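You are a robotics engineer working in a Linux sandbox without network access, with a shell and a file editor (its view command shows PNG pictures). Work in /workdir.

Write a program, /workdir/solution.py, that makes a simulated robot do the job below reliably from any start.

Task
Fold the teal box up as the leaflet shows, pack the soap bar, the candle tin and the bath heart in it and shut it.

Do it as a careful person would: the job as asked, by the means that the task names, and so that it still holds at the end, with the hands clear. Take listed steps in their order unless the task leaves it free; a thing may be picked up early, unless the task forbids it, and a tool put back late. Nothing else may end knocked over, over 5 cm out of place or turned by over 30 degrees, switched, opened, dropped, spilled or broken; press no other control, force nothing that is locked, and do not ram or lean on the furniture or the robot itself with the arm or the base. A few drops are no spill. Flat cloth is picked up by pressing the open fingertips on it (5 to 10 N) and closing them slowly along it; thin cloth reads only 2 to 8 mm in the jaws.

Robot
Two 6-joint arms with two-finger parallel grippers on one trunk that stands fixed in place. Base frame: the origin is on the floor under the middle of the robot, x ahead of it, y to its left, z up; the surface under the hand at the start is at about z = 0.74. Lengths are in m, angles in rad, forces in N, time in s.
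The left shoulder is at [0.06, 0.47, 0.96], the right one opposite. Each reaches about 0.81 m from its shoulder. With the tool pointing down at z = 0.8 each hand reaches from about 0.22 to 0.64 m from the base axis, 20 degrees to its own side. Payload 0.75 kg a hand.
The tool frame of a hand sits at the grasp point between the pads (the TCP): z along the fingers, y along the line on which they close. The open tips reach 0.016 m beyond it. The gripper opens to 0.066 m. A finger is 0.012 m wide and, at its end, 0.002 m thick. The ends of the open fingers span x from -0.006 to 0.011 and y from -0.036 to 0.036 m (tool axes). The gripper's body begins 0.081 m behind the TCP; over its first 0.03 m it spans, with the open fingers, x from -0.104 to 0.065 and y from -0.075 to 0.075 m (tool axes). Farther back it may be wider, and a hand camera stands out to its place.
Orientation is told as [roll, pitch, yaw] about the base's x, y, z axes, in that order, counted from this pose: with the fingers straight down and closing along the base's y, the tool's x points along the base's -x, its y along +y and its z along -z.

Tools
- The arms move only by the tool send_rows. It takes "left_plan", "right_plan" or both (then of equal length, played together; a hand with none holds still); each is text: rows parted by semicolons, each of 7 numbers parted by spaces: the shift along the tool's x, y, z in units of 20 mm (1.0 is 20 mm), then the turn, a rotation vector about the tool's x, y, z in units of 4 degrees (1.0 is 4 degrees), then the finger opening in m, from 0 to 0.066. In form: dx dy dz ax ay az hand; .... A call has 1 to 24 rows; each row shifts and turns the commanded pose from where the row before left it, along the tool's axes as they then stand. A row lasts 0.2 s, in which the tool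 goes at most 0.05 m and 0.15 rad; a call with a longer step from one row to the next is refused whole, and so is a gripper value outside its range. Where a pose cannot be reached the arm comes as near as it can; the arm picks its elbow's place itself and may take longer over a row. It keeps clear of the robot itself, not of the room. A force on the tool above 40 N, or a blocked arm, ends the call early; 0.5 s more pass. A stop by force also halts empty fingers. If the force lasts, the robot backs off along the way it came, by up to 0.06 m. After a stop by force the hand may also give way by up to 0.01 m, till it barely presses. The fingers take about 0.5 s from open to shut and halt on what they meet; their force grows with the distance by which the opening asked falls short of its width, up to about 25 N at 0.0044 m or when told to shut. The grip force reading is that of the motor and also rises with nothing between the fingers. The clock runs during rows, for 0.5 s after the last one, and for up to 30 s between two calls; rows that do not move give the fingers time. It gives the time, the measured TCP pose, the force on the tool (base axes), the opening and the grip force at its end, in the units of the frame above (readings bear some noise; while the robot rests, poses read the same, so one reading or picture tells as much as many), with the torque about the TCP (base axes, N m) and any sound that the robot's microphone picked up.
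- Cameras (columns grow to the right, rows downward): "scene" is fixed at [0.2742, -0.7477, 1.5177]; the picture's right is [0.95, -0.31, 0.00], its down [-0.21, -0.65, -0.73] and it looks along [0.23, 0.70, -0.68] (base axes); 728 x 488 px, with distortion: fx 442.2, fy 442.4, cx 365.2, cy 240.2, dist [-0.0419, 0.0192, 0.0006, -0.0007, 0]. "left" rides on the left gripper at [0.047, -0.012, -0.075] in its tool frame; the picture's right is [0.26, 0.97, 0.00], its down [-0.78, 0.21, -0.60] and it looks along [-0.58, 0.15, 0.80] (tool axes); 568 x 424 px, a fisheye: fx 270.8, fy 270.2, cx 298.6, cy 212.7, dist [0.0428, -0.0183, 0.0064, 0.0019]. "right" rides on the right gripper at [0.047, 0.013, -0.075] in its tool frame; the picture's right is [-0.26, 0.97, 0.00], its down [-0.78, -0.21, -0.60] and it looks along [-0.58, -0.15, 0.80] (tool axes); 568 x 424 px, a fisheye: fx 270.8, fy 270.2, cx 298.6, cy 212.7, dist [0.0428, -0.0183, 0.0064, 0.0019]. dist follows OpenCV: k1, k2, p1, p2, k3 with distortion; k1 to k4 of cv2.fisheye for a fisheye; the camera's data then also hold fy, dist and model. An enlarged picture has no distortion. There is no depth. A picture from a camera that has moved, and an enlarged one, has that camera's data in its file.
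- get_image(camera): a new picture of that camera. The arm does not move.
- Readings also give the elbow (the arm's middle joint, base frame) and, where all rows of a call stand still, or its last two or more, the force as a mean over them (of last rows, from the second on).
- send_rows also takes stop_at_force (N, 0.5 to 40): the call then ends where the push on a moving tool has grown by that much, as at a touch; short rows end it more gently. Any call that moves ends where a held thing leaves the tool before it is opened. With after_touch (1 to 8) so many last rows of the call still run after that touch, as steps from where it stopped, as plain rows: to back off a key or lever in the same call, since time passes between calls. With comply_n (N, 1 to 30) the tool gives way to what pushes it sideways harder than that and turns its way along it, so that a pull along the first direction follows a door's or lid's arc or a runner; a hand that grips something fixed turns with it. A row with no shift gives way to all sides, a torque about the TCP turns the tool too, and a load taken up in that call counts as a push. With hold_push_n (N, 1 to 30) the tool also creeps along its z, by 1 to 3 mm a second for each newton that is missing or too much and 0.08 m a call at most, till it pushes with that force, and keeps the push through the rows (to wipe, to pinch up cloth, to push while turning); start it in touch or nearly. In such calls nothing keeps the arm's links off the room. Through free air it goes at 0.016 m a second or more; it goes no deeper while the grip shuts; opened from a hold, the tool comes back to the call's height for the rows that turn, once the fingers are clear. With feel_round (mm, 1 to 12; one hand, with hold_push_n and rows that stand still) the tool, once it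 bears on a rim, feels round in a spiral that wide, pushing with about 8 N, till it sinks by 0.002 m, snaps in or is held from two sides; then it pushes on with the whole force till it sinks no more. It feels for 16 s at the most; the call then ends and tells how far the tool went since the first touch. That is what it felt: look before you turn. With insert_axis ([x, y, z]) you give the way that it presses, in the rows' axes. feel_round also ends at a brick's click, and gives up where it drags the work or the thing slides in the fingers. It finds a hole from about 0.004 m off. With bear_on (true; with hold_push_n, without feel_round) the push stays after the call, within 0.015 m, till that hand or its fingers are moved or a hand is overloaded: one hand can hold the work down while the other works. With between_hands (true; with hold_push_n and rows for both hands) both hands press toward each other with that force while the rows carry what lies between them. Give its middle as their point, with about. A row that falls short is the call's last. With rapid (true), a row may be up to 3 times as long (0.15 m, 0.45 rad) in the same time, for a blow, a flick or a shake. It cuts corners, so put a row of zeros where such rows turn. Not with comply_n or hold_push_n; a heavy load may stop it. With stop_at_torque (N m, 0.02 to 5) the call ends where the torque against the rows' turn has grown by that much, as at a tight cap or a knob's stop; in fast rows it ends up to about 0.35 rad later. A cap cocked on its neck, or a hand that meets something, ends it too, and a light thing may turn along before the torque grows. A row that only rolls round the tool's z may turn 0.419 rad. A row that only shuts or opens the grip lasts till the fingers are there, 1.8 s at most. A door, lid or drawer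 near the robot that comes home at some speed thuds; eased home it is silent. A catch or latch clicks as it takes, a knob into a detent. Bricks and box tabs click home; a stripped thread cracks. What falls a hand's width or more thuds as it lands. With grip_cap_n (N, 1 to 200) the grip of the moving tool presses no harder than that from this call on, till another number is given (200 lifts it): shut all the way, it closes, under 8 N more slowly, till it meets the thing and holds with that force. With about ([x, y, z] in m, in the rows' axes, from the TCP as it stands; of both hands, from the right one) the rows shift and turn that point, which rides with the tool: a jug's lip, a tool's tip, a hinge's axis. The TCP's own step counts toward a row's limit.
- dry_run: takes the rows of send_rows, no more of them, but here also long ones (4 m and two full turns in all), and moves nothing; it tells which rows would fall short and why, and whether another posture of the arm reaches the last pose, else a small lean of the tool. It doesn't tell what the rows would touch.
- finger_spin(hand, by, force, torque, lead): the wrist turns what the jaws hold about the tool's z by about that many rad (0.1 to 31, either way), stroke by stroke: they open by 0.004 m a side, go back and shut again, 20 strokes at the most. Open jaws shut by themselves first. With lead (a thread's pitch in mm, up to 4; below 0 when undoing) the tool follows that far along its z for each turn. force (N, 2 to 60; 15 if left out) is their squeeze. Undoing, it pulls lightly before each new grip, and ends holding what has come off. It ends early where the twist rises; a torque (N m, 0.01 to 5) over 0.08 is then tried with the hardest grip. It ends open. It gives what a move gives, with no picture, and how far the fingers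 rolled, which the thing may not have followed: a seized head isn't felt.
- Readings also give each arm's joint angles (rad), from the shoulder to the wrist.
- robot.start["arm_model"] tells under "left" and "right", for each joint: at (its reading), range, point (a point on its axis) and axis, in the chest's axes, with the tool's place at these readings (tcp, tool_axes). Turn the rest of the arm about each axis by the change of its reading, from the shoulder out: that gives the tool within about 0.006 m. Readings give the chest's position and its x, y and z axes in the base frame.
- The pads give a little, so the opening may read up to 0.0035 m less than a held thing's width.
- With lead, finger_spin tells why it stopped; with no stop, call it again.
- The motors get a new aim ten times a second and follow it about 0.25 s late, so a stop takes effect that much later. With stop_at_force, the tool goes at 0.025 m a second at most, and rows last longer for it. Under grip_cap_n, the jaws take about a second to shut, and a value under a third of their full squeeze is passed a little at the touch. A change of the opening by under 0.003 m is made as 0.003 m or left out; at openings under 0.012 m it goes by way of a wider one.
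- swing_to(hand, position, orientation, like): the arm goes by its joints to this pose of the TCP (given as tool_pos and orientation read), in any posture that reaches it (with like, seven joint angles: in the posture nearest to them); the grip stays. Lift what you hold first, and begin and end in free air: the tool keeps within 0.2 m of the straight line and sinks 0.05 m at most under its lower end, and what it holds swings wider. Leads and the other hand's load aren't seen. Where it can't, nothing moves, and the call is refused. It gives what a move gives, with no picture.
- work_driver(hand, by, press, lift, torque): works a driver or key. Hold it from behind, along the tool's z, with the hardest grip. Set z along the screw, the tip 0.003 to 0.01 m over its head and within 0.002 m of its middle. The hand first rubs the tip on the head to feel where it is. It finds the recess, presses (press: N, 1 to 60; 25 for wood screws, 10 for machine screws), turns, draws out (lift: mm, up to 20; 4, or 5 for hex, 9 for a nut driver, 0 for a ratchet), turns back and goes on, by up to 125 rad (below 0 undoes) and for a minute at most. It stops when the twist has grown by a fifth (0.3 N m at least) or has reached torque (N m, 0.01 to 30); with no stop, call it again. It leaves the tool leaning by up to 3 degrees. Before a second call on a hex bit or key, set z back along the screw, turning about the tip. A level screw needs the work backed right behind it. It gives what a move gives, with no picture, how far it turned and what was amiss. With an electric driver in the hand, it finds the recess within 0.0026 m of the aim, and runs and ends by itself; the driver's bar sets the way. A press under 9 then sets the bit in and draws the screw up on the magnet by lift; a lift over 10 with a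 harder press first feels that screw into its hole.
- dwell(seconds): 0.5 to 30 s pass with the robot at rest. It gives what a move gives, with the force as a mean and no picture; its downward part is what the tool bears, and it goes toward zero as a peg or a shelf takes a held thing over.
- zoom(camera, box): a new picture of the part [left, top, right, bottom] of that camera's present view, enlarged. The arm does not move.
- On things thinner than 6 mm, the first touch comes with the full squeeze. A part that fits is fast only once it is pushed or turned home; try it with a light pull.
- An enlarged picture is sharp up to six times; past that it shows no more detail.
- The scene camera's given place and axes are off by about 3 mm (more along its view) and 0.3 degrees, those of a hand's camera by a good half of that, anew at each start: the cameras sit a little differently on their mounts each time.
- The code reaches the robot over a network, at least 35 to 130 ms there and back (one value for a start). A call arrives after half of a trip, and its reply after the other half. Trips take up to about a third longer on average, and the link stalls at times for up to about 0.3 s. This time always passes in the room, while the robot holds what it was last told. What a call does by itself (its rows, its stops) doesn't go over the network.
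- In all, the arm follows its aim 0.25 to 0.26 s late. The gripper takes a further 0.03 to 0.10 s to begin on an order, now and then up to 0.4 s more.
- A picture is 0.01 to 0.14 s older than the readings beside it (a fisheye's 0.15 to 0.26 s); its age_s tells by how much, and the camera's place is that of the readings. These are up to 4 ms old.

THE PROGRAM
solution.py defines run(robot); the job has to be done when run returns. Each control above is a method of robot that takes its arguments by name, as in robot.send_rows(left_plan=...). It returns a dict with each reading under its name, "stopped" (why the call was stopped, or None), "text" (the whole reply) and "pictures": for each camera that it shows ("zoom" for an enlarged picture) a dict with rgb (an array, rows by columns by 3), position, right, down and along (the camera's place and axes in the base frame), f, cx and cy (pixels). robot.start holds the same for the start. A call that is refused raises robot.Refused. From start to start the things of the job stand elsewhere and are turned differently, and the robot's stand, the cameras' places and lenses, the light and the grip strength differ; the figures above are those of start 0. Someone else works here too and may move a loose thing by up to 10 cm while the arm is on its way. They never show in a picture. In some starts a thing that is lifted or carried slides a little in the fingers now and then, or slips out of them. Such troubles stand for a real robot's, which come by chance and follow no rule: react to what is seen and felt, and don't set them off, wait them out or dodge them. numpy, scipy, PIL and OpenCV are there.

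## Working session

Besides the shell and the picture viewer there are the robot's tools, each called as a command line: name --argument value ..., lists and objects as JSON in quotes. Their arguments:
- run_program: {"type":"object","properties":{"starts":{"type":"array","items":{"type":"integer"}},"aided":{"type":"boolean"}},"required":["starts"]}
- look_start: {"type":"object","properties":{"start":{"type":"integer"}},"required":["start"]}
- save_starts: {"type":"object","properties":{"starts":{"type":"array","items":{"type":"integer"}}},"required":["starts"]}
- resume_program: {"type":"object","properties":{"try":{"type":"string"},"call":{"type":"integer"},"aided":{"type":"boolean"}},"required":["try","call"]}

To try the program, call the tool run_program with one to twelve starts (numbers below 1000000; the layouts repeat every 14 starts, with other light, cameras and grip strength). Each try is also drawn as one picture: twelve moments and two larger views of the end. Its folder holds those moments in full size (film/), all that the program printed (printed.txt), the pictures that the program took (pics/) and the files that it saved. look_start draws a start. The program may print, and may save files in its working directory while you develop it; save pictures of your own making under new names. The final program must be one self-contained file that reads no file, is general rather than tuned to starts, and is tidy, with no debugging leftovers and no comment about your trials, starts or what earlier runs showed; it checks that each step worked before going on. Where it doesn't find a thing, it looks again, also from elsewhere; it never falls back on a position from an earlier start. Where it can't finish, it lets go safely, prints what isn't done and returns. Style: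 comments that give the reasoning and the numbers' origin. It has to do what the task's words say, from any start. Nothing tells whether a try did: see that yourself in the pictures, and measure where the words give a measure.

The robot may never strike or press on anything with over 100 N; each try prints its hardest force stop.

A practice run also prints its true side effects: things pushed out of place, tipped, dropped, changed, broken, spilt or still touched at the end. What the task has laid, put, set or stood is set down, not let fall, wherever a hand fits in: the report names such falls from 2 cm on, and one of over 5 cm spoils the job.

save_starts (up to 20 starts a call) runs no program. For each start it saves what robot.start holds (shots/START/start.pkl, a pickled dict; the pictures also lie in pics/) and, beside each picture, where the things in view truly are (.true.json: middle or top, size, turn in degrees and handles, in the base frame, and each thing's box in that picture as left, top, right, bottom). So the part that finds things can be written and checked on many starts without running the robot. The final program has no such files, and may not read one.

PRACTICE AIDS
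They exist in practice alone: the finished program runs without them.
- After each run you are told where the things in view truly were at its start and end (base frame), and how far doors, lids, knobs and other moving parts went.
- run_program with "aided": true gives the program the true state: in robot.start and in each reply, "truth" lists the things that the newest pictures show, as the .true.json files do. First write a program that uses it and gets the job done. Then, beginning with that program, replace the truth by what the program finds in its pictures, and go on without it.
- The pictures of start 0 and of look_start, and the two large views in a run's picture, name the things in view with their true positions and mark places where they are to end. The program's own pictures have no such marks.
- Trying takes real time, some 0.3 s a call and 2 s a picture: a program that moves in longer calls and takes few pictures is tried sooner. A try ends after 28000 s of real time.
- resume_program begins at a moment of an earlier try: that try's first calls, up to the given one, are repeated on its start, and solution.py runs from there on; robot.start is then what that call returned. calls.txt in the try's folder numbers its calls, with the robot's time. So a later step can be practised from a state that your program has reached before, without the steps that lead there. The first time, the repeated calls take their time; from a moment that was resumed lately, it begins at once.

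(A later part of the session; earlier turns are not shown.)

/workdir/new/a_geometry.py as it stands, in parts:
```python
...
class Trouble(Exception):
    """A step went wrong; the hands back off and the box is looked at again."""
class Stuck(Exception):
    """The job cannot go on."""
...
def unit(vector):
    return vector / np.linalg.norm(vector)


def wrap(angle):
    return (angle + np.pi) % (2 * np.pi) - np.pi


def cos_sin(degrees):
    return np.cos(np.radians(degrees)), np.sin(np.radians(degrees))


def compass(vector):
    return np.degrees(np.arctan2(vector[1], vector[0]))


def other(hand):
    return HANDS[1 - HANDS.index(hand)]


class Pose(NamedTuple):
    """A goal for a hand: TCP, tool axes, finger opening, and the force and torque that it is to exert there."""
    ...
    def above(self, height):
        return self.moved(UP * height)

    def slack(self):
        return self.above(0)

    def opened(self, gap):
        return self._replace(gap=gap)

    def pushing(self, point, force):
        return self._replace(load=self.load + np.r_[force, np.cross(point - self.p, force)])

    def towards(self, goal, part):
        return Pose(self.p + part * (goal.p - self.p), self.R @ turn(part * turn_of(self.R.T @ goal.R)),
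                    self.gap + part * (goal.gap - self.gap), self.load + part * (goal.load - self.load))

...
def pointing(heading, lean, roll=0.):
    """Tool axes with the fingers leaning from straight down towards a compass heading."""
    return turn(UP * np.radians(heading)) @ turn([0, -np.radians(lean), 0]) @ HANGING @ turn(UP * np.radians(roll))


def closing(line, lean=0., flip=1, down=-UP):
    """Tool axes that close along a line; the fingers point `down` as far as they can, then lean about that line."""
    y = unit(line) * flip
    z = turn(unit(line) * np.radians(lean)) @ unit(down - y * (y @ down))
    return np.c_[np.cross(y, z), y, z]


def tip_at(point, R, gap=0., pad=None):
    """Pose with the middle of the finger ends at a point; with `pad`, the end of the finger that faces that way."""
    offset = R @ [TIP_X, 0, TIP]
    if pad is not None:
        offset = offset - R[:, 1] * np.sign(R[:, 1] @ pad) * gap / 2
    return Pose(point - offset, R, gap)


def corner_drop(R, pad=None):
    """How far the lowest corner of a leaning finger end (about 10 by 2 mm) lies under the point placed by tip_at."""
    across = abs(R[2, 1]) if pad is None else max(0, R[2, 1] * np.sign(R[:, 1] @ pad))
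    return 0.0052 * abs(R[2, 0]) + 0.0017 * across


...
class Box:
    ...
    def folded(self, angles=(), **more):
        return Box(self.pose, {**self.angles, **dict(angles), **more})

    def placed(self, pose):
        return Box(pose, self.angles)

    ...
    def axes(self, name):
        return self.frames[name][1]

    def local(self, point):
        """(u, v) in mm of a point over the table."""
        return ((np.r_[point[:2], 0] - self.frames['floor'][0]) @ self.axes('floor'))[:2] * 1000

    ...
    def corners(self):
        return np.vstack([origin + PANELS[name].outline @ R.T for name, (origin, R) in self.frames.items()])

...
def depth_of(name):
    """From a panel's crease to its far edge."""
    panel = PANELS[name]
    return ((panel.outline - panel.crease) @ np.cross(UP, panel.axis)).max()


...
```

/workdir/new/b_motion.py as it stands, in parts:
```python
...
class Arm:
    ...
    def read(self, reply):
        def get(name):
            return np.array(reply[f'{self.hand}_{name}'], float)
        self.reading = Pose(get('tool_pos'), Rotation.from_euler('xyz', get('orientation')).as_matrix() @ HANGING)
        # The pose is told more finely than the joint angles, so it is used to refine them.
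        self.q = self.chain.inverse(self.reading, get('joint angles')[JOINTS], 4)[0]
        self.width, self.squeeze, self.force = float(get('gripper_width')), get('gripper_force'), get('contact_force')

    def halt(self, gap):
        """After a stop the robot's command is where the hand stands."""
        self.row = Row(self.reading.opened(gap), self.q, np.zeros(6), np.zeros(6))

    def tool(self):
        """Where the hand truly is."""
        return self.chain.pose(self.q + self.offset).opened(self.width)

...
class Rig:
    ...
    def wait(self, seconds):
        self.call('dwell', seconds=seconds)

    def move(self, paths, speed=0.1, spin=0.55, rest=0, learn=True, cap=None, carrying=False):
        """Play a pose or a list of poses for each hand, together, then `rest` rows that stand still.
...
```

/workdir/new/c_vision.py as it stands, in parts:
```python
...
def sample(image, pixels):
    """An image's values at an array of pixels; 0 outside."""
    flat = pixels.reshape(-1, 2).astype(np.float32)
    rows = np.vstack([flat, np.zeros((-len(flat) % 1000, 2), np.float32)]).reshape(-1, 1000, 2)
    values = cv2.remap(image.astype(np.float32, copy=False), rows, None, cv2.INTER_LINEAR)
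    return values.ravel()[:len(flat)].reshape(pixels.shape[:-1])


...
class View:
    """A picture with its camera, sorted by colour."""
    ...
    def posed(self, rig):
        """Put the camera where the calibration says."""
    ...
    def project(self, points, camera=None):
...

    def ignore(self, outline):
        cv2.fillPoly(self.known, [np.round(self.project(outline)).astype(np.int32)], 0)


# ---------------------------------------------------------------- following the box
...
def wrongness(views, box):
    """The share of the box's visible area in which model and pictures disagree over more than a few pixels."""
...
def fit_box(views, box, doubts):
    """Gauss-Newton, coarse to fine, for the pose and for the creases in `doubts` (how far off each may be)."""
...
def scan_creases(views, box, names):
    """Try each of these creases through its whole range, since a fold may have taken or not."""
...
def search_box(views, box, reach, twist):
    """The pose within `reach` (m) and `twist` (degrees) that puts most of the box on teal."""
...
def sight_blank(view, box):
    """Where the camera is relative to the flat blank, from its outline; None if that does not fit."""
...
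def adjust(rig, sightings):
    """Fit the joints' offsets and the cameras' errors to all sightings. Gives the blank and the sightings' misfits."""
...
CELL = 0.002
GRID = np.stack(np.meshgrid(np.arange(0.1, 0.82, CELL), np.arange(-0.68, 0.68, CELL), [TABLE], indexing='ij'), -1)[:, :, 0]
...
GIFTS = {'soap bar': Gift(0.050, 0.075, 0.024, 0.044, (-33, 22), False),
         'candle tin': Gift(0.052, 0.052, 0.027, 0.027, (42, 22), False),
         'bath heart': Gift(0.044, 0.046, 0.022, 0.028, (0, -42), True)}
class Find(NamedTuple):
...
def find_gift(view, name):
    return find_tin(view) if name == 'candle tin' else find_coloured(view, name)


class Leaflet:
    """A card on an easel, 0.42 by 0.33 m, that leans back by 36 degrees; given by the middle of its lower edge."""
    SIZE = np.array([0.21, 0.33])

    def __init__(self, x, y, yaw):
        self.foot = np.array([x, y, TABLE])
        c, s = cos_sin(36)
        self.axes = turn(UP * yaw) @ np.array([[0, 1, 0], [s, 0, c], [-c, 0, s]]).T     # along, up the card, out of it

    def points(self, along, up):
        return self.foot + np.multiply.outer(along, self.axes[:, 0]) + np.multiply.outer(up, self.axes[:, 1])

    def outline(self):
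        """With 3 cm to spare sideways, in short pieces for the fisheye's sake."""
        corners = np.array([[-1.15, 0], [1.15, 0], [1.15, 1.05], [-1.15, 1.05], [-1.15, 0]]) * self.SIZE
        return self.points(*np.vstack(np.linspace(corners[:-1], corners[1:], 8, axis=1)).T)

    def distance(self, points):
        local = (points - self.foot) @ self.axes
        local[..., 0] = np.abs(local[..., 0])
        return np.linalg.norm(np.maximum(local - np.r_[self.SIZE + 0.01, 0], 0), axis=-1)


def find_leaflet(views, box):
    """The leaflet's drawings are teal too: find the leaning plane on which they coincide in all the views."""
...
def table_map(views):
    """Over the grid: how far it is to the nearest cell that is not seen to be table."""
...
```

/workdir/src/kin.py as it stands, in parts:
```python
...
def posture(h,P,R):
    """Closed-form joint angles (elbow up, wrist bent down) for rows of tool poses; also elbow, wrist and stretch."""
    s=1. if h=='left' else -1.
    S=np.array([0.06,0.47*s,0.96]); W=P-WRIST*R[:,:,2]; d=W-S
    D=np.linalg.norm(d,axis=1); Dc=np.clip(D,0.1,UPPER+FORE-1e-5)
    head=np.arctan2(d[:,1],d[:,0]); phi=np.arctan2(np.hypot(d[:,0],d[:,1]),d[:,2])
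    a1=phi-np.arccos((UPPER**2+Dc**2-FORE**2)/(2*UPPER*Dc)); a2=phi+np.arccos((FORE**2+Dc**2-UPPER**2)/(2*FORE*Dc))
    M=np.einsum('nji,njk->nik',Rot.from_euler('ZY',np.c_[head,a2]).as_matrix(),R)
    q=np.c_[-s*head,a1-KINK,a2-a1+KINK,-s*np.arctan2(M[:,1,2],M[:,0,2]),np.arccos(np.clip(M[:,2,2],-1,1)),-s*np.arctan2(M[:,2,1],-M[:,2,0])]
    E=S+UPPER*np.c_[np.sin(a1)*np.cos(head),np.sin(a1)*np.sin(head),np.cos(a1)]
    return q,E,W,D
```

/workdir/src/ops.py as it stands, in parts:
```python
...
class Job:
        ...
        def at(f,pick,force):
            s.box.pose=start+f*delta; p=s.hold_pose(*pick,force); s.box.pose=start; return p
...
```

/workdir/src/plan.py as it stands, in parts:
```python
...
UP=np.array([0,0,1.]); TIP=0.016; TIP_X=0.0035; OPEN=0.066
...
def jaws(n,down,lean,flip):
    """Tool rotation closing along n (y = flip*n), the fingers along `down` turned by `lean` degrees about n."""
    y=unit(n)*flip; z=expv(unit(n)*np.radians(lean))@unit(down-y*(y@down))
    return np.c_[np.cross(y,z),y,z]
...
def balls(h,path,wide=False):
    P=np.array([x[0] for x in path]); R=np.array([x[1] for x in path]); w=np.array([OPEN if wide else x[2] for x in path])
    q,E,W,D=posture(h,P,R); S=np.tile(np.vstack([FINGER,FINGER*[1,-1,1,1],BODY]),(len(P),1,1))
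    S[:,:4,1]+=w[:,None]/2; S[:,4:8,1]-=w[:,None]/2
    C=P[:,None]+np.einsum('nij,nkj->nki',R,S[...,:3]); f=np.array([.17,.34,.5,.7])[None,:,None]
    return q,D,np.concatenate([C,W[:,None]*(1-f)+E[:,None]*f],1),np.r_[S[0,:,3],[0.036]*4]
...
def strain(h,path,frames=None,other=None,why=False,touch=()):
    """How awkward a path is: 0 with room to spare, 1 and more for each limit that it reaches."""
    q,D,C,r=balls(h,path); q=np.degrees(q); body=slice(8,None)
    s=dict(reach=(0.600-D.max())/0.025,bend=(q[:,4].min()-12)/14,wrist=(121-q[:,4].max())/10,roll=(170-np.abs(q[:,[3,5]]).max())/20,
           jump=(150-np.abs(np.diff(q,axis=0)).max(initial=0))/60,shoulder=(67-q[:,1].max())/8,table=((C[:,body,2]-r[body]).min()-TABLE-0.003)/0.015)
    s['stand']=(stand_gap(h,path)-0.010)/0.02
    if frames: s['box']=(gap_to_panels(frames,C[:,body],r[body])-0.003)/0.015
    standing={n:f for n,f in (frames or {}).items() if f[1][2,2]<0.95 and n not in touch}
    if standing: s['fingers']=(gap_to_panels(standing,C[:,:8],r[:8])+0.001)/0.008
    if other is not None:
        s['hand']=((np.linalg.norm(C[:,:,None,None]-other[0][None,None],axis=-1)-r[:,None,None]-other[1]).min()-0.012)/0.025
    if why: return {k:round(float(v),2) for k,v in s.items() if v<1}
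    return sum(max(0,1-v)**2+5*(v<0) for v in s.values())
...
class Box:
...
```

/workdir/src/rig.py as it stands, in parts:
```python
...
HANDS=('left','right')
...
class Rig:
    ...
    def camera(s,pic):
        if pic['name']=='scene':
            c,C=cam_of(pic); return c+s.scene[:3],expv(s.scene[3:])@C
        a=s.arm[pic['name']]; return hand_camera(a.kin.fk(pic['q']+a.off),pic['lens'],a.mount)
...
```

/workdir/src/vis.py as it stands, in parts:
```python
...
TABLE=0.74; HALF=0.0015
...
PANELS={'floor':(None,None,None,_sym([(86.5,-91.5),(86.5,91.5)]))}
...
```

View /workdir/pics/s.png

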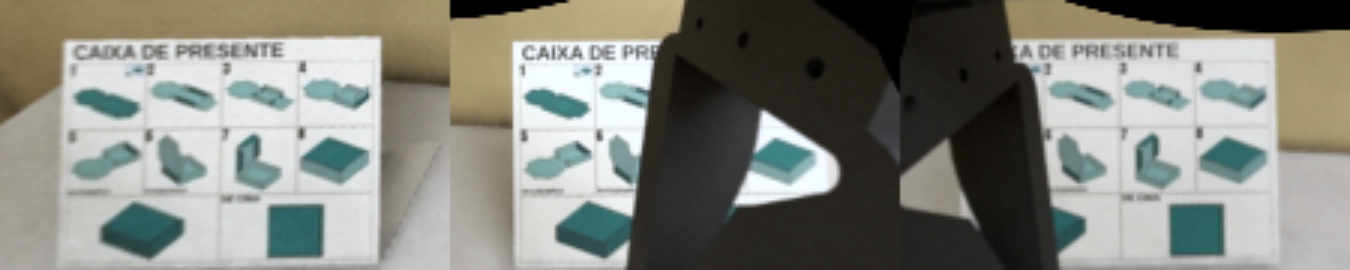

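```bash
cd /workdir/new && python3 - <<'E'
s=open('c_vision.py').read()
s=s.replace('0.42 by 0.33 m, that leans back by 36 degrees','0.42 by 0.3 m, that leans back by 28 degrees').replace('np.array([0.21, 0.33])','np.array([0.21, 0.3])').replace('cos_sin(36)','cos_sin(28)')
s=s.replace("""    def ignore(self, outline):
        cv2.fillPoly(self.known, [np.round(self.project(outline)).astype(np.int32)], 0)
""","""    def ignore(self, outline):
        for image in (self.known, self.light):
            cv2.fillPoly(image, [np.round(self.project(outline)).astype(np.int32)], 0)
""")
open('c_vision.py','w').write(s)
E
cat > d_planning.py <<'E'
# ---------------------------------------------------------------- planning

# From arm_model: shoulder to elbow, elbow to wrist, wrist to TCP, and the angle of the upper arm's kink.
UPPER_ARM, FOREARM, HAND, KINK = 0.3058, 0.300, 0.200, 0.1958
# Balls (x, y, z, radius in the tool's axes) round a shut finger, and round the gripper's body and camera.
FINGER = np.array([[3, 2, 8, 7], [3, 5, -8, 11], [2, 9, -28, 17], [1, 13, -54, 26]]) / 1000
BODY = np.array([[0, -55, -98, 22], [0, -18, -98, 22], [0, 18, -98, 22], [0, 55, -98, 22], [0, 0, -140, 44],
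                 [0, 0, -190, 38], [-85, 16, -103, 30], [-85, -16, -103, 30], [-45, 0, -112, 26],
                 [47, 0, -80, 18]]) / 1000
FINGERS, BULK = np.s_[:8], np.s_[8:]
STAND = 0.175, 0.833     # the robot's own base plate overhangs the table up to this x, and is this high
LEANS = range(-45, 46, 5)


def shoulder(hand):
    return np.array([0.06, 0.47 * SIGN[hand], 0.96])


class Reach:
    """An arm along a path: its joint angles in closed form (elbow up, wrist down) and balls round hand and forearm."""

    def __init__(self, hand, path, held=0.):
        p, R, gap = (np.array([pose[k] for pose in path]) for k in range(3))
        wrist = p - HAND * R[:, :, 2]
        x, y, z = (wrist - shoulder(hand)).T
        self.stretch = np.sqrt(x * x + y * y + z * z)
        d = np.clip(self.stretch, 0.1, UPPER_ARM + FOREARM - 1e-5)
        heading, slope = np.arctan2(y, x), np.arctan2(np.hypot(x, y), z)
        upper = slope - np.arccos((UPPER_ARM ** 2 + d * d - FOREARM ** 2) / (2 * UPPER_ARM * d))
        fore = slope + np.arccos((FOREARM ** 2 + d * d - UPPER_ARM ** 2) / (2 * FOREARM * d))
        M = np.einsum('nji,njk->nik', Rotation.from_euler('ZY', np.c_[heading, fore]).as_matrix(), R)
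        s = -SIGN[hand]
        self.q = np.c_[s * heading, upper - KINK, fore - upper + KINK, s * np.arctan2(M[:, 1, 2], M[:, 0, 2]),
                       np.arccos(np.clip(M[:, 2, 2], -1, 1)), s * np.arctan2(M[:, 2, 1], -M[:, 2, 0])]
        elbow = shoulder(hand) + UPPER_ARM * np.c_[np.sin(upper) * np.cos(heading), np.sin(upper) * np.sin(heading),
                                                   np.cos(upper)]
        balls = np.tile(np.vstack([FINGER, FINGER * [1, -1, 1, 1], BODY] + [[0, 0, 0, held]] * (held > 0)),
                        (len(p), 1, 1))
        balls[:, FINGERS, 1] += np.outer(gap / 2, np.repeat([1, -1], 4))
        forearm = wrist[:, None] + np.array([0.17, 0.34, 0.5, 0.7])[:, None] * (elbow - wrist)[:, None]
        self.centres = np.concatenate([p[:, None] + np.einsum('nij,nkj->nki', R, balls[..., :3]), forearm], 1)
        self.radii = np.r_[balls[0, :, 3], [0.036] * 4]

    def gap(self, distance, part=np.s_[:]):
        """At each pose, the least room to something that is given by its distance function."""
        return (distance(self.centres[:, part]) - self.radii[part]).min(1)

    def gap_to_arm(self, arm):
        """The least room to another arm, wherever each is on its path."""
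        apart = cdist(self.centres.reshape(-1, 3), arm.centres.reshape(-1, 3))
        return (apart - np.tile(self.radii, len(self.q))[:, None] - np.tile(arm.radii, len(arm.q))).min()


def from_table(points):
    return points[..., 2] - TABLE


def from_stand(points):
    return np.linalg.norm(np.maximum(points[..., ::2] - STAND, 0), axis=-1)


def worry(margin):
    """0 with a margin of 1 or more; it grows as the margin shrinks, and leaps where the limit is passed."""
    return max(0, 1 - margin) ** 2 + 5 * (margin < 0)


def finger_ways(hand, point, leans=(0, 10, 20, 30, 40, 50, 58)):
    """Ways to point shut fingers at a point, each with how much it is disliked: upright and unrolled is best."""
    ahead = compass(point - shoulder(hand))
    return [(lean / 150 + abs(roll) / 1000, pointing(ahead + aside, lean, roll)) for lean in leans
            for aside in ((-40, -20, 0, 20, 40) if lean else (-30, 0, 30)) for roll in (0, 90, -90, 160, -160)]


class Option(NamedTuple):
    dislike: float
    path: list       # some poses that stand for the whole move
    choice: object


class Planner:
    """Chooses among ways to do a move, and routes through the air, with what is known of the table."""

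    def __init__(self, rig):
        self.rig, self.arms = rig, rig.arms
        self.box = Box([0.4, 0, 0])
        self.leaflet = None
        self.gifts = {}       # name: Find

    def from_leaflet(self, points):
        return self.leaflet.distance(points) if self.leaflet else np.ones(points.shape[:-1])

    def from_gifts(self, points, leave_out=()):
        nearest = np.ones(points.shape[:-1])
        for name in self.gifts.keys() - set(leave_out):
            offset, gift = points - self.gifts[name].point, GIFTS[name]
            beyond = np.linalg.norm(offset[..., :2], axis=-1) - gift.radius, offset[..., 2] - gift.height
            nearest = np.minimum(nearest, np.hypot(*np.maximum(beyond, 0)))
        return nearest

    def margins(self, hand, path, box=None, touch=(), avoid=None):
        """How far a path keeps from each limit: 1 is ample, 0 is at the limit. The fingers may meet `touch`."""
        arm, box = Reach(hand, path), box or self.box
        q = np.degrees(arm.q)
        lying = [name for name in PANELS if box.axes(name)[2, 2] > 0.95]
        margins = {
            'stretched arm': (0.600 - arm.stretch.max()) / 0.025,
            'straight wrist': (q[:, 4].min() - 12) / 14,
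            'bent wrist': (121 - q[:, 4].max()) / 10,
            'rolled wrist': (170 - np.abs(q[:, [3, 5]]).max()) / 20,
            'wrist flip': (150 - np.abs(np.diff(q, axis=0)).max(initial=0)) / 60,
            'shoulder': (67 - q[:, 1].max()) / 8,
            'table': (arm.gap(from_table, BULK).min() - 0.003) / 0.015,
            # The robot's own guard against touching itself reckons with open fingers.
            'stand': (Reach(hand, [pose.opened(OPEN) for pose in path]).gap(from_stand).min() - 0.010) / 0.02,
            'leaflet': (arm.gap(self.from_leaflet).min() - 0.005) / 0.02,
            'gifts': (arm.gap(lambda x: self.from_gifts(x, touch)).min() + 0.002) / 0.008,
            'box': (arm.gap(box.distance, BULK).min() - 0.003) / 0.015,
            'box at fingers': (arm.gap(lambda x: box.distance(x, [*lying, *touch]), FINGERS).min() + 0.001) / 0.008}
        if avoid:
            margins['other arm'] = (arm.gap_to_arm(Reach(other(hand), avoid)) - 0.012) / 0.025
        return margins

    def cost(self, hand, option, *limits, **named):
        return option.dislike + sum(map(worry, self.margins(hand, option.path, *limits, **named).values()))

    def best(self, hand, options, *limits, **named):
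        return min(options, key=lambda option: self.cost(hand, option, *limits, **named)).choice

    def best_pair(self, hand, options, helpers, box=None, touch=(), helper_touch=()):
        """A choice for one hand and one for the other that keep clear of each other."""
        lists = []
        for who, candidates, may_touch in ((hand, options, touch), (other(hand), helpers, helper_touch)):
            ranked = sorted(((self.cost(who, x, box, may_touch), x) for x in candidates), key=lambda x: x[0])
            lists.append([(cost, Reach(who, option.path), option.choice) for cost, option in ranked[:60]])
        a, b = min(itertools.product(*lists),
                   key=lambda x: x[0][0] + x[1][0] + worry((x[0][1].gap_to_arm(x[1][1]) - 0.012) / 0.025))
        return a[2], b[2]

    def home(self, hand):
        """High over the box's end, with the camera looking along the box between the open fingers."""
        over_lid = self.box.axes('floor')[1, 1] * SIGN[hand] > 0
        y, z = (0.21, 1.0) if not over_lid else (0.28, 1.0) if self.box['back'] < 20 else (0.38, 1.05)
        return Pose(np.array([0.36, y * SIGN[hand], z]), pointing(-80 * SIGN[hand], 5), OPEN)

    def joint_line(self, start, goal):
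        """Poses for both hands from one pair to another, straight in joint space."""
        q = {hand: Reach(hand, [start[hand], goal[hand]]).q for hand in HANDS}
        parts = np.linspace(0, 1, int(max(np.abs(b - a).max() for a, b in q.values()) / 0.09) + 2)[1:-1]
        return {hand: [(goal[hand] if np.allclose(a, b) else self.arms[hand].chain.pose(a + (b - a) * part))
                       .opened(start[hand].gap + (goal[hand].gap - start[hand].gap) * part) for part in parts]
                + [goal[hand]] for hand, (a, b) in q.items()}

    def room(self, paths, moving, held):
        """At each step: the room between the hands, and from each moving hand to all else."""
        left, right = arms = [Reach(hand, paths[hand], held * (hand in moving)) for hand in HANDS]
        between = np.linalg.norm(left.centres[:, :, None] - right.centres[:, None], axis=-1)
        rooms = [(between - left.radii[:, None] - right.radii).min((1, 2)) - 0.012]
        for hand, arm in zip(HANDS, arms):
            if hand in moving:
                rooms += [arm.gap(from_stand) - 0.008, arm.gap(self.from_leaflet) - 0.008, arm.gap(from_table),
                          arm.gap(self.from_gifts), arm.gap(self.box.distance)]
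        return np.array(rooms).T

    def detours(self, now, end, moving):
        """Lists of stops on the way from one pair of poses to another, the simplest first."""
        yield []
        for hand in moving:
            yield [{**now, hand: end[hand]}]
        for height in (0.13, 0.18, 0.24):
            yield [{**poses, **{hand: poses[hand].above(max(0, TABLE + height - poses[hand].p[2])) for hand in moving}}
                   for poses in (now, end)]
        homes = {hand: self.home(hand).opened(now[hand].gap) for hand in moving}
        for hand in moving:
            yield [{**now, hand: homes[hand]}, {**end, hand: homes[hand]}]
        yield [{**now, **homes}]
        for shift in itertools.product((0, 0.08, -0.08, 0.16), (0, 0.1, -0.1), (0.04, 0.1, 0.16)):
            yield [{**now, **{hand: now[hand].towards(end[hand], 0.5).moved(np.multiply(shift, [1, SIGN[hand], 1]))
                              for hand in moving}}]

    def route(self, goals, held=0.):
        """The first route that keeps 6 mm clear of everything, or as clear as its ends allow; else the clearest."""
        now = {hand: arm.goal() for hand, arm in self.arms.items()}
        end, moving, routes = {**now, **goals}, list(goals), []
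        for stops in self.detours(now, end, moving):
            if any(Reach(hand, [stop[hand]]).stretch[0] > 0.6 for stop in stops for hand in moving):
                continue
            legs = [self.joint_line(a, b) for a, b in zip([now] + stops, stops + [end])]
            paths = {hand: [now[hand]] + [pose for leg in legs for pose in leg[hand]] for hand in HANDS}
            room = self.room(paths, moving, held)
            points = np.array([[pose.p for pose in paths[hand]] for hand in moving])
            from_start, from_end = (np.linalg.norm(points - points[:, [k]], axis=-1).min(0)[:, None] for k in (0, -1))
            wanted = np.minimum(0.006, np.minimum(room[0] + 0.3 * from_start, room[-1] + 0.3 * from_end))
            routes.append(((wanted - room).max(), legs))
            if routes[-1][0] < 0.002:
                break
        return min(routes, key=lambda route: route[0])


E
cat > e_hands.py <<'E'
# ---------------------------------------------------------------- what the hands do

HOLD = 22                      # N on the box, enough to keep it still against a fold
GENTLE, FULL = 12, 200         # grip limits: for a single board or a gift, and none
FRONT = ('front', 'top', 'inner')


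class Hands(Planner):
    """The single operations. Each says in `expected` what it should do to the creases, for the next look to check."""

    def __init__(self, rig):
        super().__init__(rig)
        self.expected = {}
        self.lid_hand = self.front_hand = None
        self.near = 1          # the sign of u on the robot's side of the box

    def picture(self, name):
        view = self.rig.picture(name)
        if self.leaflet:
            view.ignore(self.leaflet.outline())
        return view

    def travel(self, goals, held=0.):
        lack, legs = self.route(goals, held)
        if lack > 0.02:
            raise Trouble('there is no clear way for the hands')
        for leg in legs:
            paths = {}
            for hand in goals:
                now, end = self.arms[hand].goal(), leg[hand][-1]
                if sum(now.apart(end)) + abs(now.gap - end.gap) > 0.001:
                    paths[hand] = leg[hand]
            if paths:
                self.rig.move(paths, speed=0.22, spin=0.7, carrying=held > 0)

    def approach(self, goals):
        """Travel to just before a touch, and make sure there that nothing has been moved meanwhile."""
        self.travel(goals)
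        view = self.picture(max(goals, key=lambda hand: goals[hand].gap))
        if wrongness([view], self.box) > 0.04:
            raise Trouble('the box is not where it was')
        if self.note_gifts([view], ('soap bar', 'bath heart', 'candle tin'), self.from_box_only):
            raise Trouble('a gift has been moved')

    def let_up(self, *hands):
        """Straight up from where the hands truly are, so that a push does not turn into a drag."""
        self.rig.move({hand: self.arms[hand].tool().opened(self.arms[hand].goal().gap).above(0.08) for hand in hands},
                      speed=0.2, learn=False)

    # ------------------------------------------------------------ holding and sliding

    def holding(self, spot, R, force=HOLD, box=None):
        point = (box or self.box).at(*spot, 1.5) + UP * corner_drop(R)
        return tip_at(point, R).pushing(point, -UP * force)

    def holds(self, hand, spots):
        """Options for pressing shut fingers on one of some spots, the first being the best."""
        return [Option(dislike + 0.1 * k, [self.holding(spot, R)], (spot, R))
                for k, spot in enumerate(spots) for dislike, R in finger_ways(hand, self.box.at(*spot))]

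    def slide(self, goal):
        """A fingertip on the floor and one on the lid: rubber grips card better than card grips the table."""
        boxes = [self.box.placed(pose) for pose in np.linspace(self.box.pose, goal, 5)]
        hands = self.front_hand, self.lid_hand
        spots = ([('floor', u, v) for u in (0, -40, 40) for v in (-30, 20)],
                 [('lid', u, v) for u in (0, -40, 40) for v in (200, 260)])
        options = [[Option(x.dislike, [self.holding(*x.choice, 0, box) for box in boxes[::4]], x.choice)
                    for x in self.holds(hand, places)] for hand, places in zip(hands, spots)]
        paths = {hand: [self.holding(*choice, 8, box) for box in boxes]
                 for hand, choice in zip(hands, self.best_pair(hands[0], *options, touch=PANELS, helper_touch=PANELS))}
        self.approach({hand: path[0].above(0.07) for hand, path in paths.items()})
        self.rig.move({hand: path[0].above(0.003) for hand, path in paths.items()})
        self.rig.move({hand: path[0] for hand, path in paths.items()})
        self.box = boxes[-1]
        # The table drags with about 2.5 N a hand, which would leave the soft arms a centimetre behind.
        self.rig.move({hand: [pose.pushing(pose.p, 2.5 * unit(path[-1].p - path[0].p)) for pose in path[1:]]
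                       for hand, path in paths.items()}, speed=0.05, rest=1)
        self.let_up(*hands)

    def shift_tray(self, goal):
        """Once the front wall is locked, it makes a handle."""
        hand, boxes = self.front_hand, [self.box.placed(pose) for pose in np.linspace(self.box.pose, goal, 3)]
        paths = [(abs(lean) / 60, [tip_at(box.at('floor', u, -88, 33), closing(box.axes('floor')[:, 1], lean, flip), 0.04)
                                   for box in boxes]) for u in (0, 45, -45) for lean in LEANS for flip in (1, -1)]
        path = self.best(hand, [Option(dislike, path, path) for dislike, path in paths], touch=PANELS)
        self.approach({hand: path[0].above(0.07)})
        self.rig.move({hand: path[0]})
        self.rig.move({hand: path[0].opened(0)}, rest=4, cap=GENTLE)
        self.move_packed(boxes[-1])
        self.rig.move({hand: [pose.opened(0) for pose in path]}, speed=0.05, rest=1, learn=False)
        self.rig.move({hand: path[-1]}, rest=2, learn=False)
        self.let_up(hand)

    # ------------------------------------------------------------ flat panels

    def pry(self, hand, name, places, roll=36):
        """Lift the edge of a flat panel, under which no finger fits.

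        One finger presses on the board just inside the crease, the other closes on the panel's cut edge; rolling the
        hand about the first finger then levers the panel up, and it stays at about 15 degrees.
        """
        depth = depth_of(name) + (depth_of('inner') - 0.003 if name == 'top' else 0)     # the tabs do not count
        span = min(depth + 0.011, 0.060)
        wide, tight = min(OPEN, span + 0.008), span - 0.008

        def pose(choice, angle, height, gap, inner=0, outer=0):
            along, lean, flip = choice
            crease, out, _ = self.box.crease(name, along)
            c, s = cos_sin(angle - 3)     # at first the outer finger is the lower one: it has to reach the table
            inward = -out * c - UP * s
            R = closing(inward, lean, flip)
            point = np.r_[crease[:2], TABLE + 2 * HALF + height + corner_drop(R, -inward)] + out * (depth - span)
            return tip_at(point, R, gap, -inward).pushing(point, -UP * inner).pushing(point - inward * gap, -UP * outer)

        options = [Option(abs(lean) / 20 + 0.1 * k, [pose((along, lean, flip), x, 0, wide) for x in (0, roll / 2, roll)],
                          (along, lean, flip)) for k, along in enumerate(places) for lean in LEANS for flip in (1, -1)]
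        choice = self.best(hand, options, touch=(name, 'inner'), avoid=[self.arms[other(hand)].goal()])
        self.approach({hand: pose(choice, 0, 0.07, wide)})
        self.expected = {'top': 2, 'inner': 13} if name == 'top' else {name: 15}
        # Each short call lets the arm learn its sag, as the finger has to meet an edge only 3 mm high.
        for height in (0.006, 0.003, 0.002):
            self.rig.move({hand: pose(choice, 0, height, wide)})
        self.rig.move({hand: pose(choice, 0, 0, wide, 23, 3)}, speed=0.02)
        self.rig.move({hand: pose(choice, 0, 0, span, 23, 3).opened(tight)}, rest=4, cap=GENTLE)
        width = self.arms[hand].width
        self.rig.move({hand: [pose(choice, x, 0, width - 0.002 * x / roll, 28).opened(tight)
                              for x in np.linspace(3, roll, 8)]}, spin=0.25, rest=2)
        width = self.arms[hand].width
        self.rig.move({hand: [pose(choice, roll, 0, width, 8).opened(tight), pose(choice, roll, 0.002, width + 0.003, 3),
                              pose(choice, roll, 0.02, wide), pose(choice, roll, 0.07, wide)]}, speed=0.2, learn=False)

    def sweeping(self, name, choice, angles):
        """The pad of the outer finger behind a panel at each of these angles, the jaws open."""
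        along, lean, flip = choice
        crease, out, up = self.box.crease(name, along)
        R, depth, path = closing(out, lean, flip, -up), depth_of(name), []
        for angle in angles:
            c, s = cos_sin(angle)
            radial, behind = out * c + up * s, out * s - up * c
            if angle < 90:      # the panel's edge rides on the pad
                edge = crease + radial * depth + behind * HALF
                point = edge - up * min(0.013 - 0.004 * angle / 90, edge[2] - TABLE - 0.002 - corner_drop(R))
            else:               # the fingertip rides on the panel
                point = crease + radial * (depth - 0.009) + behind * HALF - up * corner_drop(R) * c
            # Towards the end a side wall needs more force, as it carries its ears down on to the blank.
            force = np.interp(angle, [110, 142, 158], [5, 11, 20]) if 'side' in name else 5
            path.append(tip_at(point, R, OPEN, -out).pushing(point, -behind * force))
        return path

    def sweep(self, name, places, spots, peak, rest):
        """Fold a pried panel over to `peak`, from where it springs back to about `rest`."""
        hand, helper, start = self.lid_hand, self.front_hand, self.box[name]
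        crease, out, _ = self.box.crease(name)
        options = [Option(abs(lean) / 60 + 0.1 * k, self.sweeping(name, (along, lean, flip), [min(start, 20) - 10, 70, 110, peak]),
                          (along, lean, flip)) for k, along in enumerate(places) for lean in LEANS for flip in (1, -1)]
        choice, held = self.best_pair(hand, options, self.holds(helper, spots), self.box.folded({name: 90}), (name,))
        path, hold = self.sweeping(name, choice, np.r_[start:peak - 5:12, peak]), self.holding(*held)
        first = path[0].moved(out * 0.008)
        self.approach({hand: first.above(0.06), helper: hold.above(0.07)})
        self.expected = {name: rest}
        self.rig.move({hand: first, helper: hold.above(0.003)})
        self.rig.move({hand: first, helper: hold})
        self.rig.move({hand: path}, speed=0.06, rest=2)
        if 'side' in name:
            self.expected.update({end + name[-1]: -40 for end in ('front ear', 'back ear')})
            # The ears resist, so go by the angle that the finger has truly reached.
            for more in range(3, 19, 3):
                offset = self.arms[hand].tip(-out) - crease
                if np.degrees(np.arctan2(offset[2], offset @ out)) > peak + 6 or np.linalg.norm(self.arms[hand].force) > 28:
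                    break
                self.rig.move({hand: self.sweeping(name, choice, [peak + more])}, speed=0.03, rest=1)
            self.rig.wait(4)     # held for a while, a crease keeps about 8 degrees more
        back = [pose.slack() for pose in self.sweeping(name, choice, [peak - 15, 120, 100, 80])]
        self.rig.move({hand: back + [back[-1].moved(out * 0.012), back[-1].moved(out * 0.012 + UP * 0.04)]}, learn=False)
        self.let_up(helper)

    def fold_ear(self, name, peak):
        """Shut fingers circle the ear's crease, while the other hand pinches the side wall and presses it down."""
        hand = self.front_hand if 'front' in name else self.lid_hand
        helper, side, end = other(hand), 'side' + name[-1], -1 if 'front' in name else 1
        crease, out, inward = self.box.folded({side: 90}).crease(name)
        start = self.box[name] - 35

        def arc(R, angles):
            path = []
            for angle in angles:
                c, s = cos_sin(angle)
                point = crease + UP * 0.02 + 0.042 * (out * c + inward * s)
                force = (inward * c - out * s) * 6 * np.clip(angle / 70, 0, 1)
                path.append(Pose(point - R[:, 0] * TIP_X, R).pushing(point, force))
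            return path

        def brace(along, lean, flip):
            point, across, _ = self.box.crease(side, along)
            R = closing(across, lean, flip)
            point = point + UP * (HALF + corner_drop(R))
            return tip_at(point, R).pushing(point, -UP * HOLD)

        options = [Option(dislike, arc(R, np.linspace(start, peak, 5)), R)
                   for dislike, R in finger_ways(hand, crease, (0, 10, 20, 30))]
        braces = [(abs(lean) / 80 + 0.15 * k, brace(-end * along, lean, flip))
                  for k, along in enumerate((10, 30, 50)) for lean in LEANS for flip in (1, -1)]
        R, hold = self.best_pair(hand, options, [Option(dislike, [x.opened(0.034)], x) for dislike, x in braces],
                                 None, (name, side), (side,))
        path, astride = arc(R, np.linspace(start, peak, 14)), hold.opened(0.034).above(0.004)
        self.approach({hand: path[0].above(0.04), helper: astride.above(0.07)})
        self.expected = {name: 92}
        self.rig.move({hand: path[0], helper: astride})
        self.rig.move({helper: hold.above(0.003)}, rest=2, cap=15)
        self.rig.move({helper: hold})
        self.rig.move({hand: path}, speed=0.07, rest=4)
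        back = [pose.slack() for pose in arc(R, (peak - 24, 95, 60))]
        self.rig.move({hand: back + [back[-1].above(0.05)]}, speed=0.12, learn=False)
        self.rig.move({helper: astride}, learn=False, cap=FULL)
        self.let_up(helper)

    # ------------------------------------------------------------ the double front wall

    def ploughing(self, choice, steps):
        """The outer finger, sloped like a wedge, at (mm out from the front crease, mm high, push)."""
        along, _, flip = choice
        crease, out, _ = self.box.crease('front', along)
        c, s = cos_sin(35)
        inward = -out * c + UP * s
        R = closing(inward, 0, flip)
        points = [(crease + out * far / 1000 + UP * (high / 1000 - HALF + corner_drop(R, inward)), push)
                  for far, high, push in steps]
        return [tip_at(point, R, OPEN, inward).pushing(point, -out * push) for point, push in points]

    def rolling(self, choice, angles):
        """The inner finger turns the inner wall over by these angles, while the outer one backs the front wall."""
        along, lean, flip = choice
        crease, out, _ = self.box.crease('front', along)
        path = []
        for angle in angles:
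            turned = max(angle, 20)
            (c, s), (c2, s2) = cos_sin(turned), cos_sin(turned / 2)
            point = (crease + UP * depth_of('front') + depth_of('top') * (UP * c2 - out * s2)
                     + np.interp(angle, [30, 180], [0.022, 0.036]) * (UP * c - out * s) + HALF * (out * c + UP * s))
            # The raised wall has sprung back by half, so the finger starts well outside.
            point += (out * 0.085 - UP * 0.022) * (turned - angle) / 20
            c, s = cos_sin(np.interp(angle, [60, 90, 120, 150], [52, 35, 15, 0]))
            inward = -out * c + UP * s
            gap = 0.044 if angle <= 60 else ((crease - point) @ out + HALF) / c
            pose = tip_at(point, closing(inward, lean * np.clip((angle - 75) / 75, 0, 1), flip), gap, -inward)
            push = np.interp(angle, [20, 60, 90, 120, 150, 180], [0, 6, 13, 13, 8, 6])
            path.append(pose.opened(gap - np.interp(angle, [100, 150], [0, 0.003]))
                        .pushing(point, -UP * push - out * 5 * (angle > 0)))
        return path

    @staticmethod
    def across(ridge, R, force=0):
        """Leaning fingers laid over the top of a wall."""
        return tip_at(ridge + unit(R[:, 2] * [1, 1, 0]) * 0.011, R).pushing(ridge, -UP * force)

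    def roll_front(self):
        """Raise the front wall, roll its inner half over the ears and press the tabs into their slots."""
        hand, helper = self.front_hand, self.lid_hand
        out, along = self.box.crease('front')[1], 45 * self.near
        done, chain = self.box.folded(dict.fromkeys(FRONT, 90)), FRONT + ('front earL', 'front earR')
        plough = [(119, 1, 0), (101, 1, 2), (97, 12, 3), (89, 24, 4), (45, 27, 6), (20, 36, 8), (1.5, 42, 9)]

        def whole(choice):
            return self.ploughing(choice, plough[::2]) + self.rolling(choice, [0, 60, 120, 180])

        options = [Option(self.cost(hand, Option(abs(lean) / 100, whole((along, lean, flip)), None), done, chain),
                          self.rolling((along, lean, flip), [180]), (along, lean, flip))
                   for lean in range(-30, 31, 5) for flip in (1, -1)]
        ways = [(abs(aside) / 100 + (58 - lean) / 50, self.box.at('floor', -u * self.near, -88, 55),
                 pointing(compass(out) + aside, lean)) for u in (45, 65) for aside in range(-30, 31, 15) for lean in (50, 58)]
        choice, presser = self.best_pair(hand, options, [Option(x[0], [self.across(*x[1:])], x[1:]) for x in ways],
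                                         done, chain, chain + ('sideL', 'sideR'))
        spots = [('floor', along, v) for v in (40, 55, 20)]
        hold = self.holding(*self.best(helper, self.holds(helper, spots), done, avoid=whole(choice)))
        path = self.ploughing(choice, plough)
        self.approach({hand: path[0].above(0.06), helper: hold.above(0.07)})
        self.expected = {'front': 90, 'top': 85, 'inner': 95}
        self.rig.move({hand: path[0], helper: hold.above(0.003)})
        self.rig.move({hand: path[0], helper: hold})
        self.rig.move({hand: path}, speed=0.08, rest=3)
        back = self.ploughing(choice, [(25, 40, 0), (60, 50, 0), (100, 75, 0), (140, 75, 0)])
        path = self.rolling(choice, [0, 20, 40, 60, 75, 90, 105, 120, 135, 150])
        self.rig.move({hand: back + [path[0].moved(out * 0.01 + UP * 0.03), path[0]]}, learn=False, rest=2)
        self.rig.clicks = 0
        for part in (path[1:4], path[4:6], path[6:8], path[8:]):
            self.rig.move({hand: part}, speed=0.05, rest=2, cap=FULL)
        self.seat_tabs(self.rolling(choice, [180])[0], *presser)

    def seat_tabs(self, pose, ridge, R):
        """Pinch the two walls together and pull them down; the tabs drop in when pinch and pull ease off."""
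        hand, helper = self.front_hand, self.lid_hand
        crease, out, _ = self.box.crease('front')

        def down(gap, force, inward=0.):
            return pose.moved(-out * inward - UP * 0.003).opened(gap).pushing(pose.p, -UP * force)

        self.rig.move({hand: down(0.026, 5, 0.008)}, rest=3)
        for _ in range(2):
            if not self.rig.clicks:
                for force, cap in ((2, FULL), (20, FULL), (10, 8), (4, 8)):
                    self.rig.move({hand: down(0, force)}, rest=5, cap=cap)
        self.let_up(helper)
        if not self.rig.clicks:
            self.box = self.box.folded(self.expected)
            ridge = ridge + out * ((self.arms[hand].tip() - crease) @ out + 0.0033)
            over = self.across(ridge, R)
            self.travel({helper: over.moved(UP * 0.025 - out * 0.05)})
            self.rig.move({helper: [over.moved(UP * 0.012 - out * 0.02), over.above(0.008)]})
            for force in (8, 16, 25):
                if not self.rig.clicks:
                    self.rig.move({helper: self.across(ridge, R, force)}, rest=4)
            self.let_up(helper)
        self.rig.move({hand: pose.slack().opened(0.04)}, rest=3, cap=FULL)
        self.let_up(hand)

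    # ------------------------------------------------------------ back wall and lid

    def lift_lid(self):
        """Pinch the flap and swing the lid up once, so that it stays high enough for a finger to get under it."""
        hand, helper = self.lid_hand, self.front_hand

        def swing(choice, totals, gap):
            # The back wall's crease takes two thirds of the swing.
            boxes = [self.box.folded(back=0.65 * total, lid=0.35 * total) for total in totals]
            return [tip_at(box.at('flap', 0, 337), closing(box.axes('flap')[:, 2], *choice, -box.axes('flap')[:, 1]), gap)
                    for box in boxes]

        start, peak = self.box['back'] + self.box['lid'], 60
        options = [Option(abs(lean) / 60, swing((lean, flip), (start, peak / 2, peak), 0.03), (lean, flip))
                   for lean in LEANS for flip in (1, -1)]
        choice, held = self.best_pair(hand, options, self.holds(helper, [('floor', 0, v) for v in (20, 0, -20)]),
                                      None, ('flap',))
        first, hold = swing(choice, [start], 0.03)[0], self.holding(*held)
        self.approach({hand: first.moved(-first.R[:, 2] * 0.05), helper: hold.above(0.08)})
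        self.expected = {'back': 10, 'lid': 7}
        self.rig.move({hand: first, helper: hold.above(0.003)})
        self.rig.move({hand: first, helper: hold})
        self.rig.move({hand: first.opened(0)}, rest=5, cap=GENTLE)
        self.rig.move({hand: swing(choice, np.linspace(start + 5, peak, 8), 0)}, rest=4, learn=False)
        self.rig.move({hand: swing(choice, np.linspace(peak - 8, 20, 5), 0)}, learn=False)
        last = swing(choice, [20], 0.04)[0]
        self.rig.move({hand: last}, rest=3, cap=FULL, learn=False)
        self.rig.move({hand: last.moved(-last.R[:, 2] * 0.05)}, learn=False)
        self.let_up(helper)

    def behind_lid(self, choice, totals, force=2):
        """A fingertip on the lid's outside; pushed there, the back wall rises first and then the lid tips over."""
        path = []
        for total in totals:
            back = np.interp(total, [0, 55, 110], [0, 36, 90])
            box = self.box.folded(back=back, lid=total - back)
            normal, R = box.axes('lid')[:, 2], pointing(choice[0], np.interp(total, [110, 180], [58, 40]), choice[1])
            # Under a low lid the hand fits only at its end; later the finger slides in, to make room for the other.
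            point = box.at('lid', 0, np.interp(total, [112, 145], [298, 215]), -1.5)
            point -= normal * 0.0052 * abs(normal @ R[:, 0])
            path.append(tip_at(point, R).pushing(point, normal * force))
        return path

    def push_lid(self, peak, rolls):
        """Push back wall and lid up to a sum of `peak` degrees, with the other hand clamping the front wall."""
        hand, helper = self.lid_hand, self.front_hand
        ahead, start = self.box.crease('front')[1], self.box['back'] + self.box['lid']
        ways = [(aside, (compass(ahead) + aside, roll)) for aside in range(-30, 31, 15) for roll in rolls]
        choice = self.best(hand, [Option(abs(aside) / 100, self.behind_lid(way, [start - 5, 60, 110, peak]), way)
                                  for aside, way in ways], Box(self.box.pose))
        ridge = self.box.at('floor', 0, -88, 54)
        clamps = [(abs(aside) / 100 + (58 - lean) / 50, self.across(ridge, pointing(compass(-ahead) + aside, lean, roll), 18))
                  for aside in range(-30, 31, 15) for lean in (50, 58) for roll in (0, 45, -45, 90, -90)]
        clamp = self.best(helper, [Option(dislike, [pose], pose) for dislike, pose in clamps],
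                          self.box.folded(back=90, lid=62), FRONT)
        first = self.behind_lid(choice, [start - 5], 0)[0]
        away = first.moved(-ahead * 0.06)
        self.approach({hand: away.above(0.06 if start < 30 else 0), helper: clamp.above(0.06)})
        self.expected = {'back': 32, 'lid': 8}
        self.rig.move({hand: away, helper: clamp.above(0.006)})
        self.rig.move({helper: clamp}, rest=1)
        self.rig.move({hand: [first] + self.behind_lid(choice, np.linspace(start, peak, 12))})
        return choice, clamp

    def raise_back(self):
        choice, _ = self.push_lid(112, (0, 90, -90))
        self.rig.wait(4)
        back = self.behind_lid(choice, np.linspace(105, 45, 7), 0)
        self.rig.move({self.lid_hand: back + [back[-1].moved(self.box.axes('floor')[:, 1] * 0.05)]}, learn=False)
        self.let_up(self.front_hand)

    def astride(self, flip, lid, flap, depth, gap=0.052):
        """One fingertip on the lid, the other on the flap, `depth` mm from its crease."""
        box = self.box.folded(back=90, lid=lid, flap=flap)
        on_flap, along_lid = box.at('flap', 0, 315.6 + depth, -1.5), -box.axes('lid')[:, 1]
        to_lid = box.at('lid', 0, 315.6, -1.5) - on_flap
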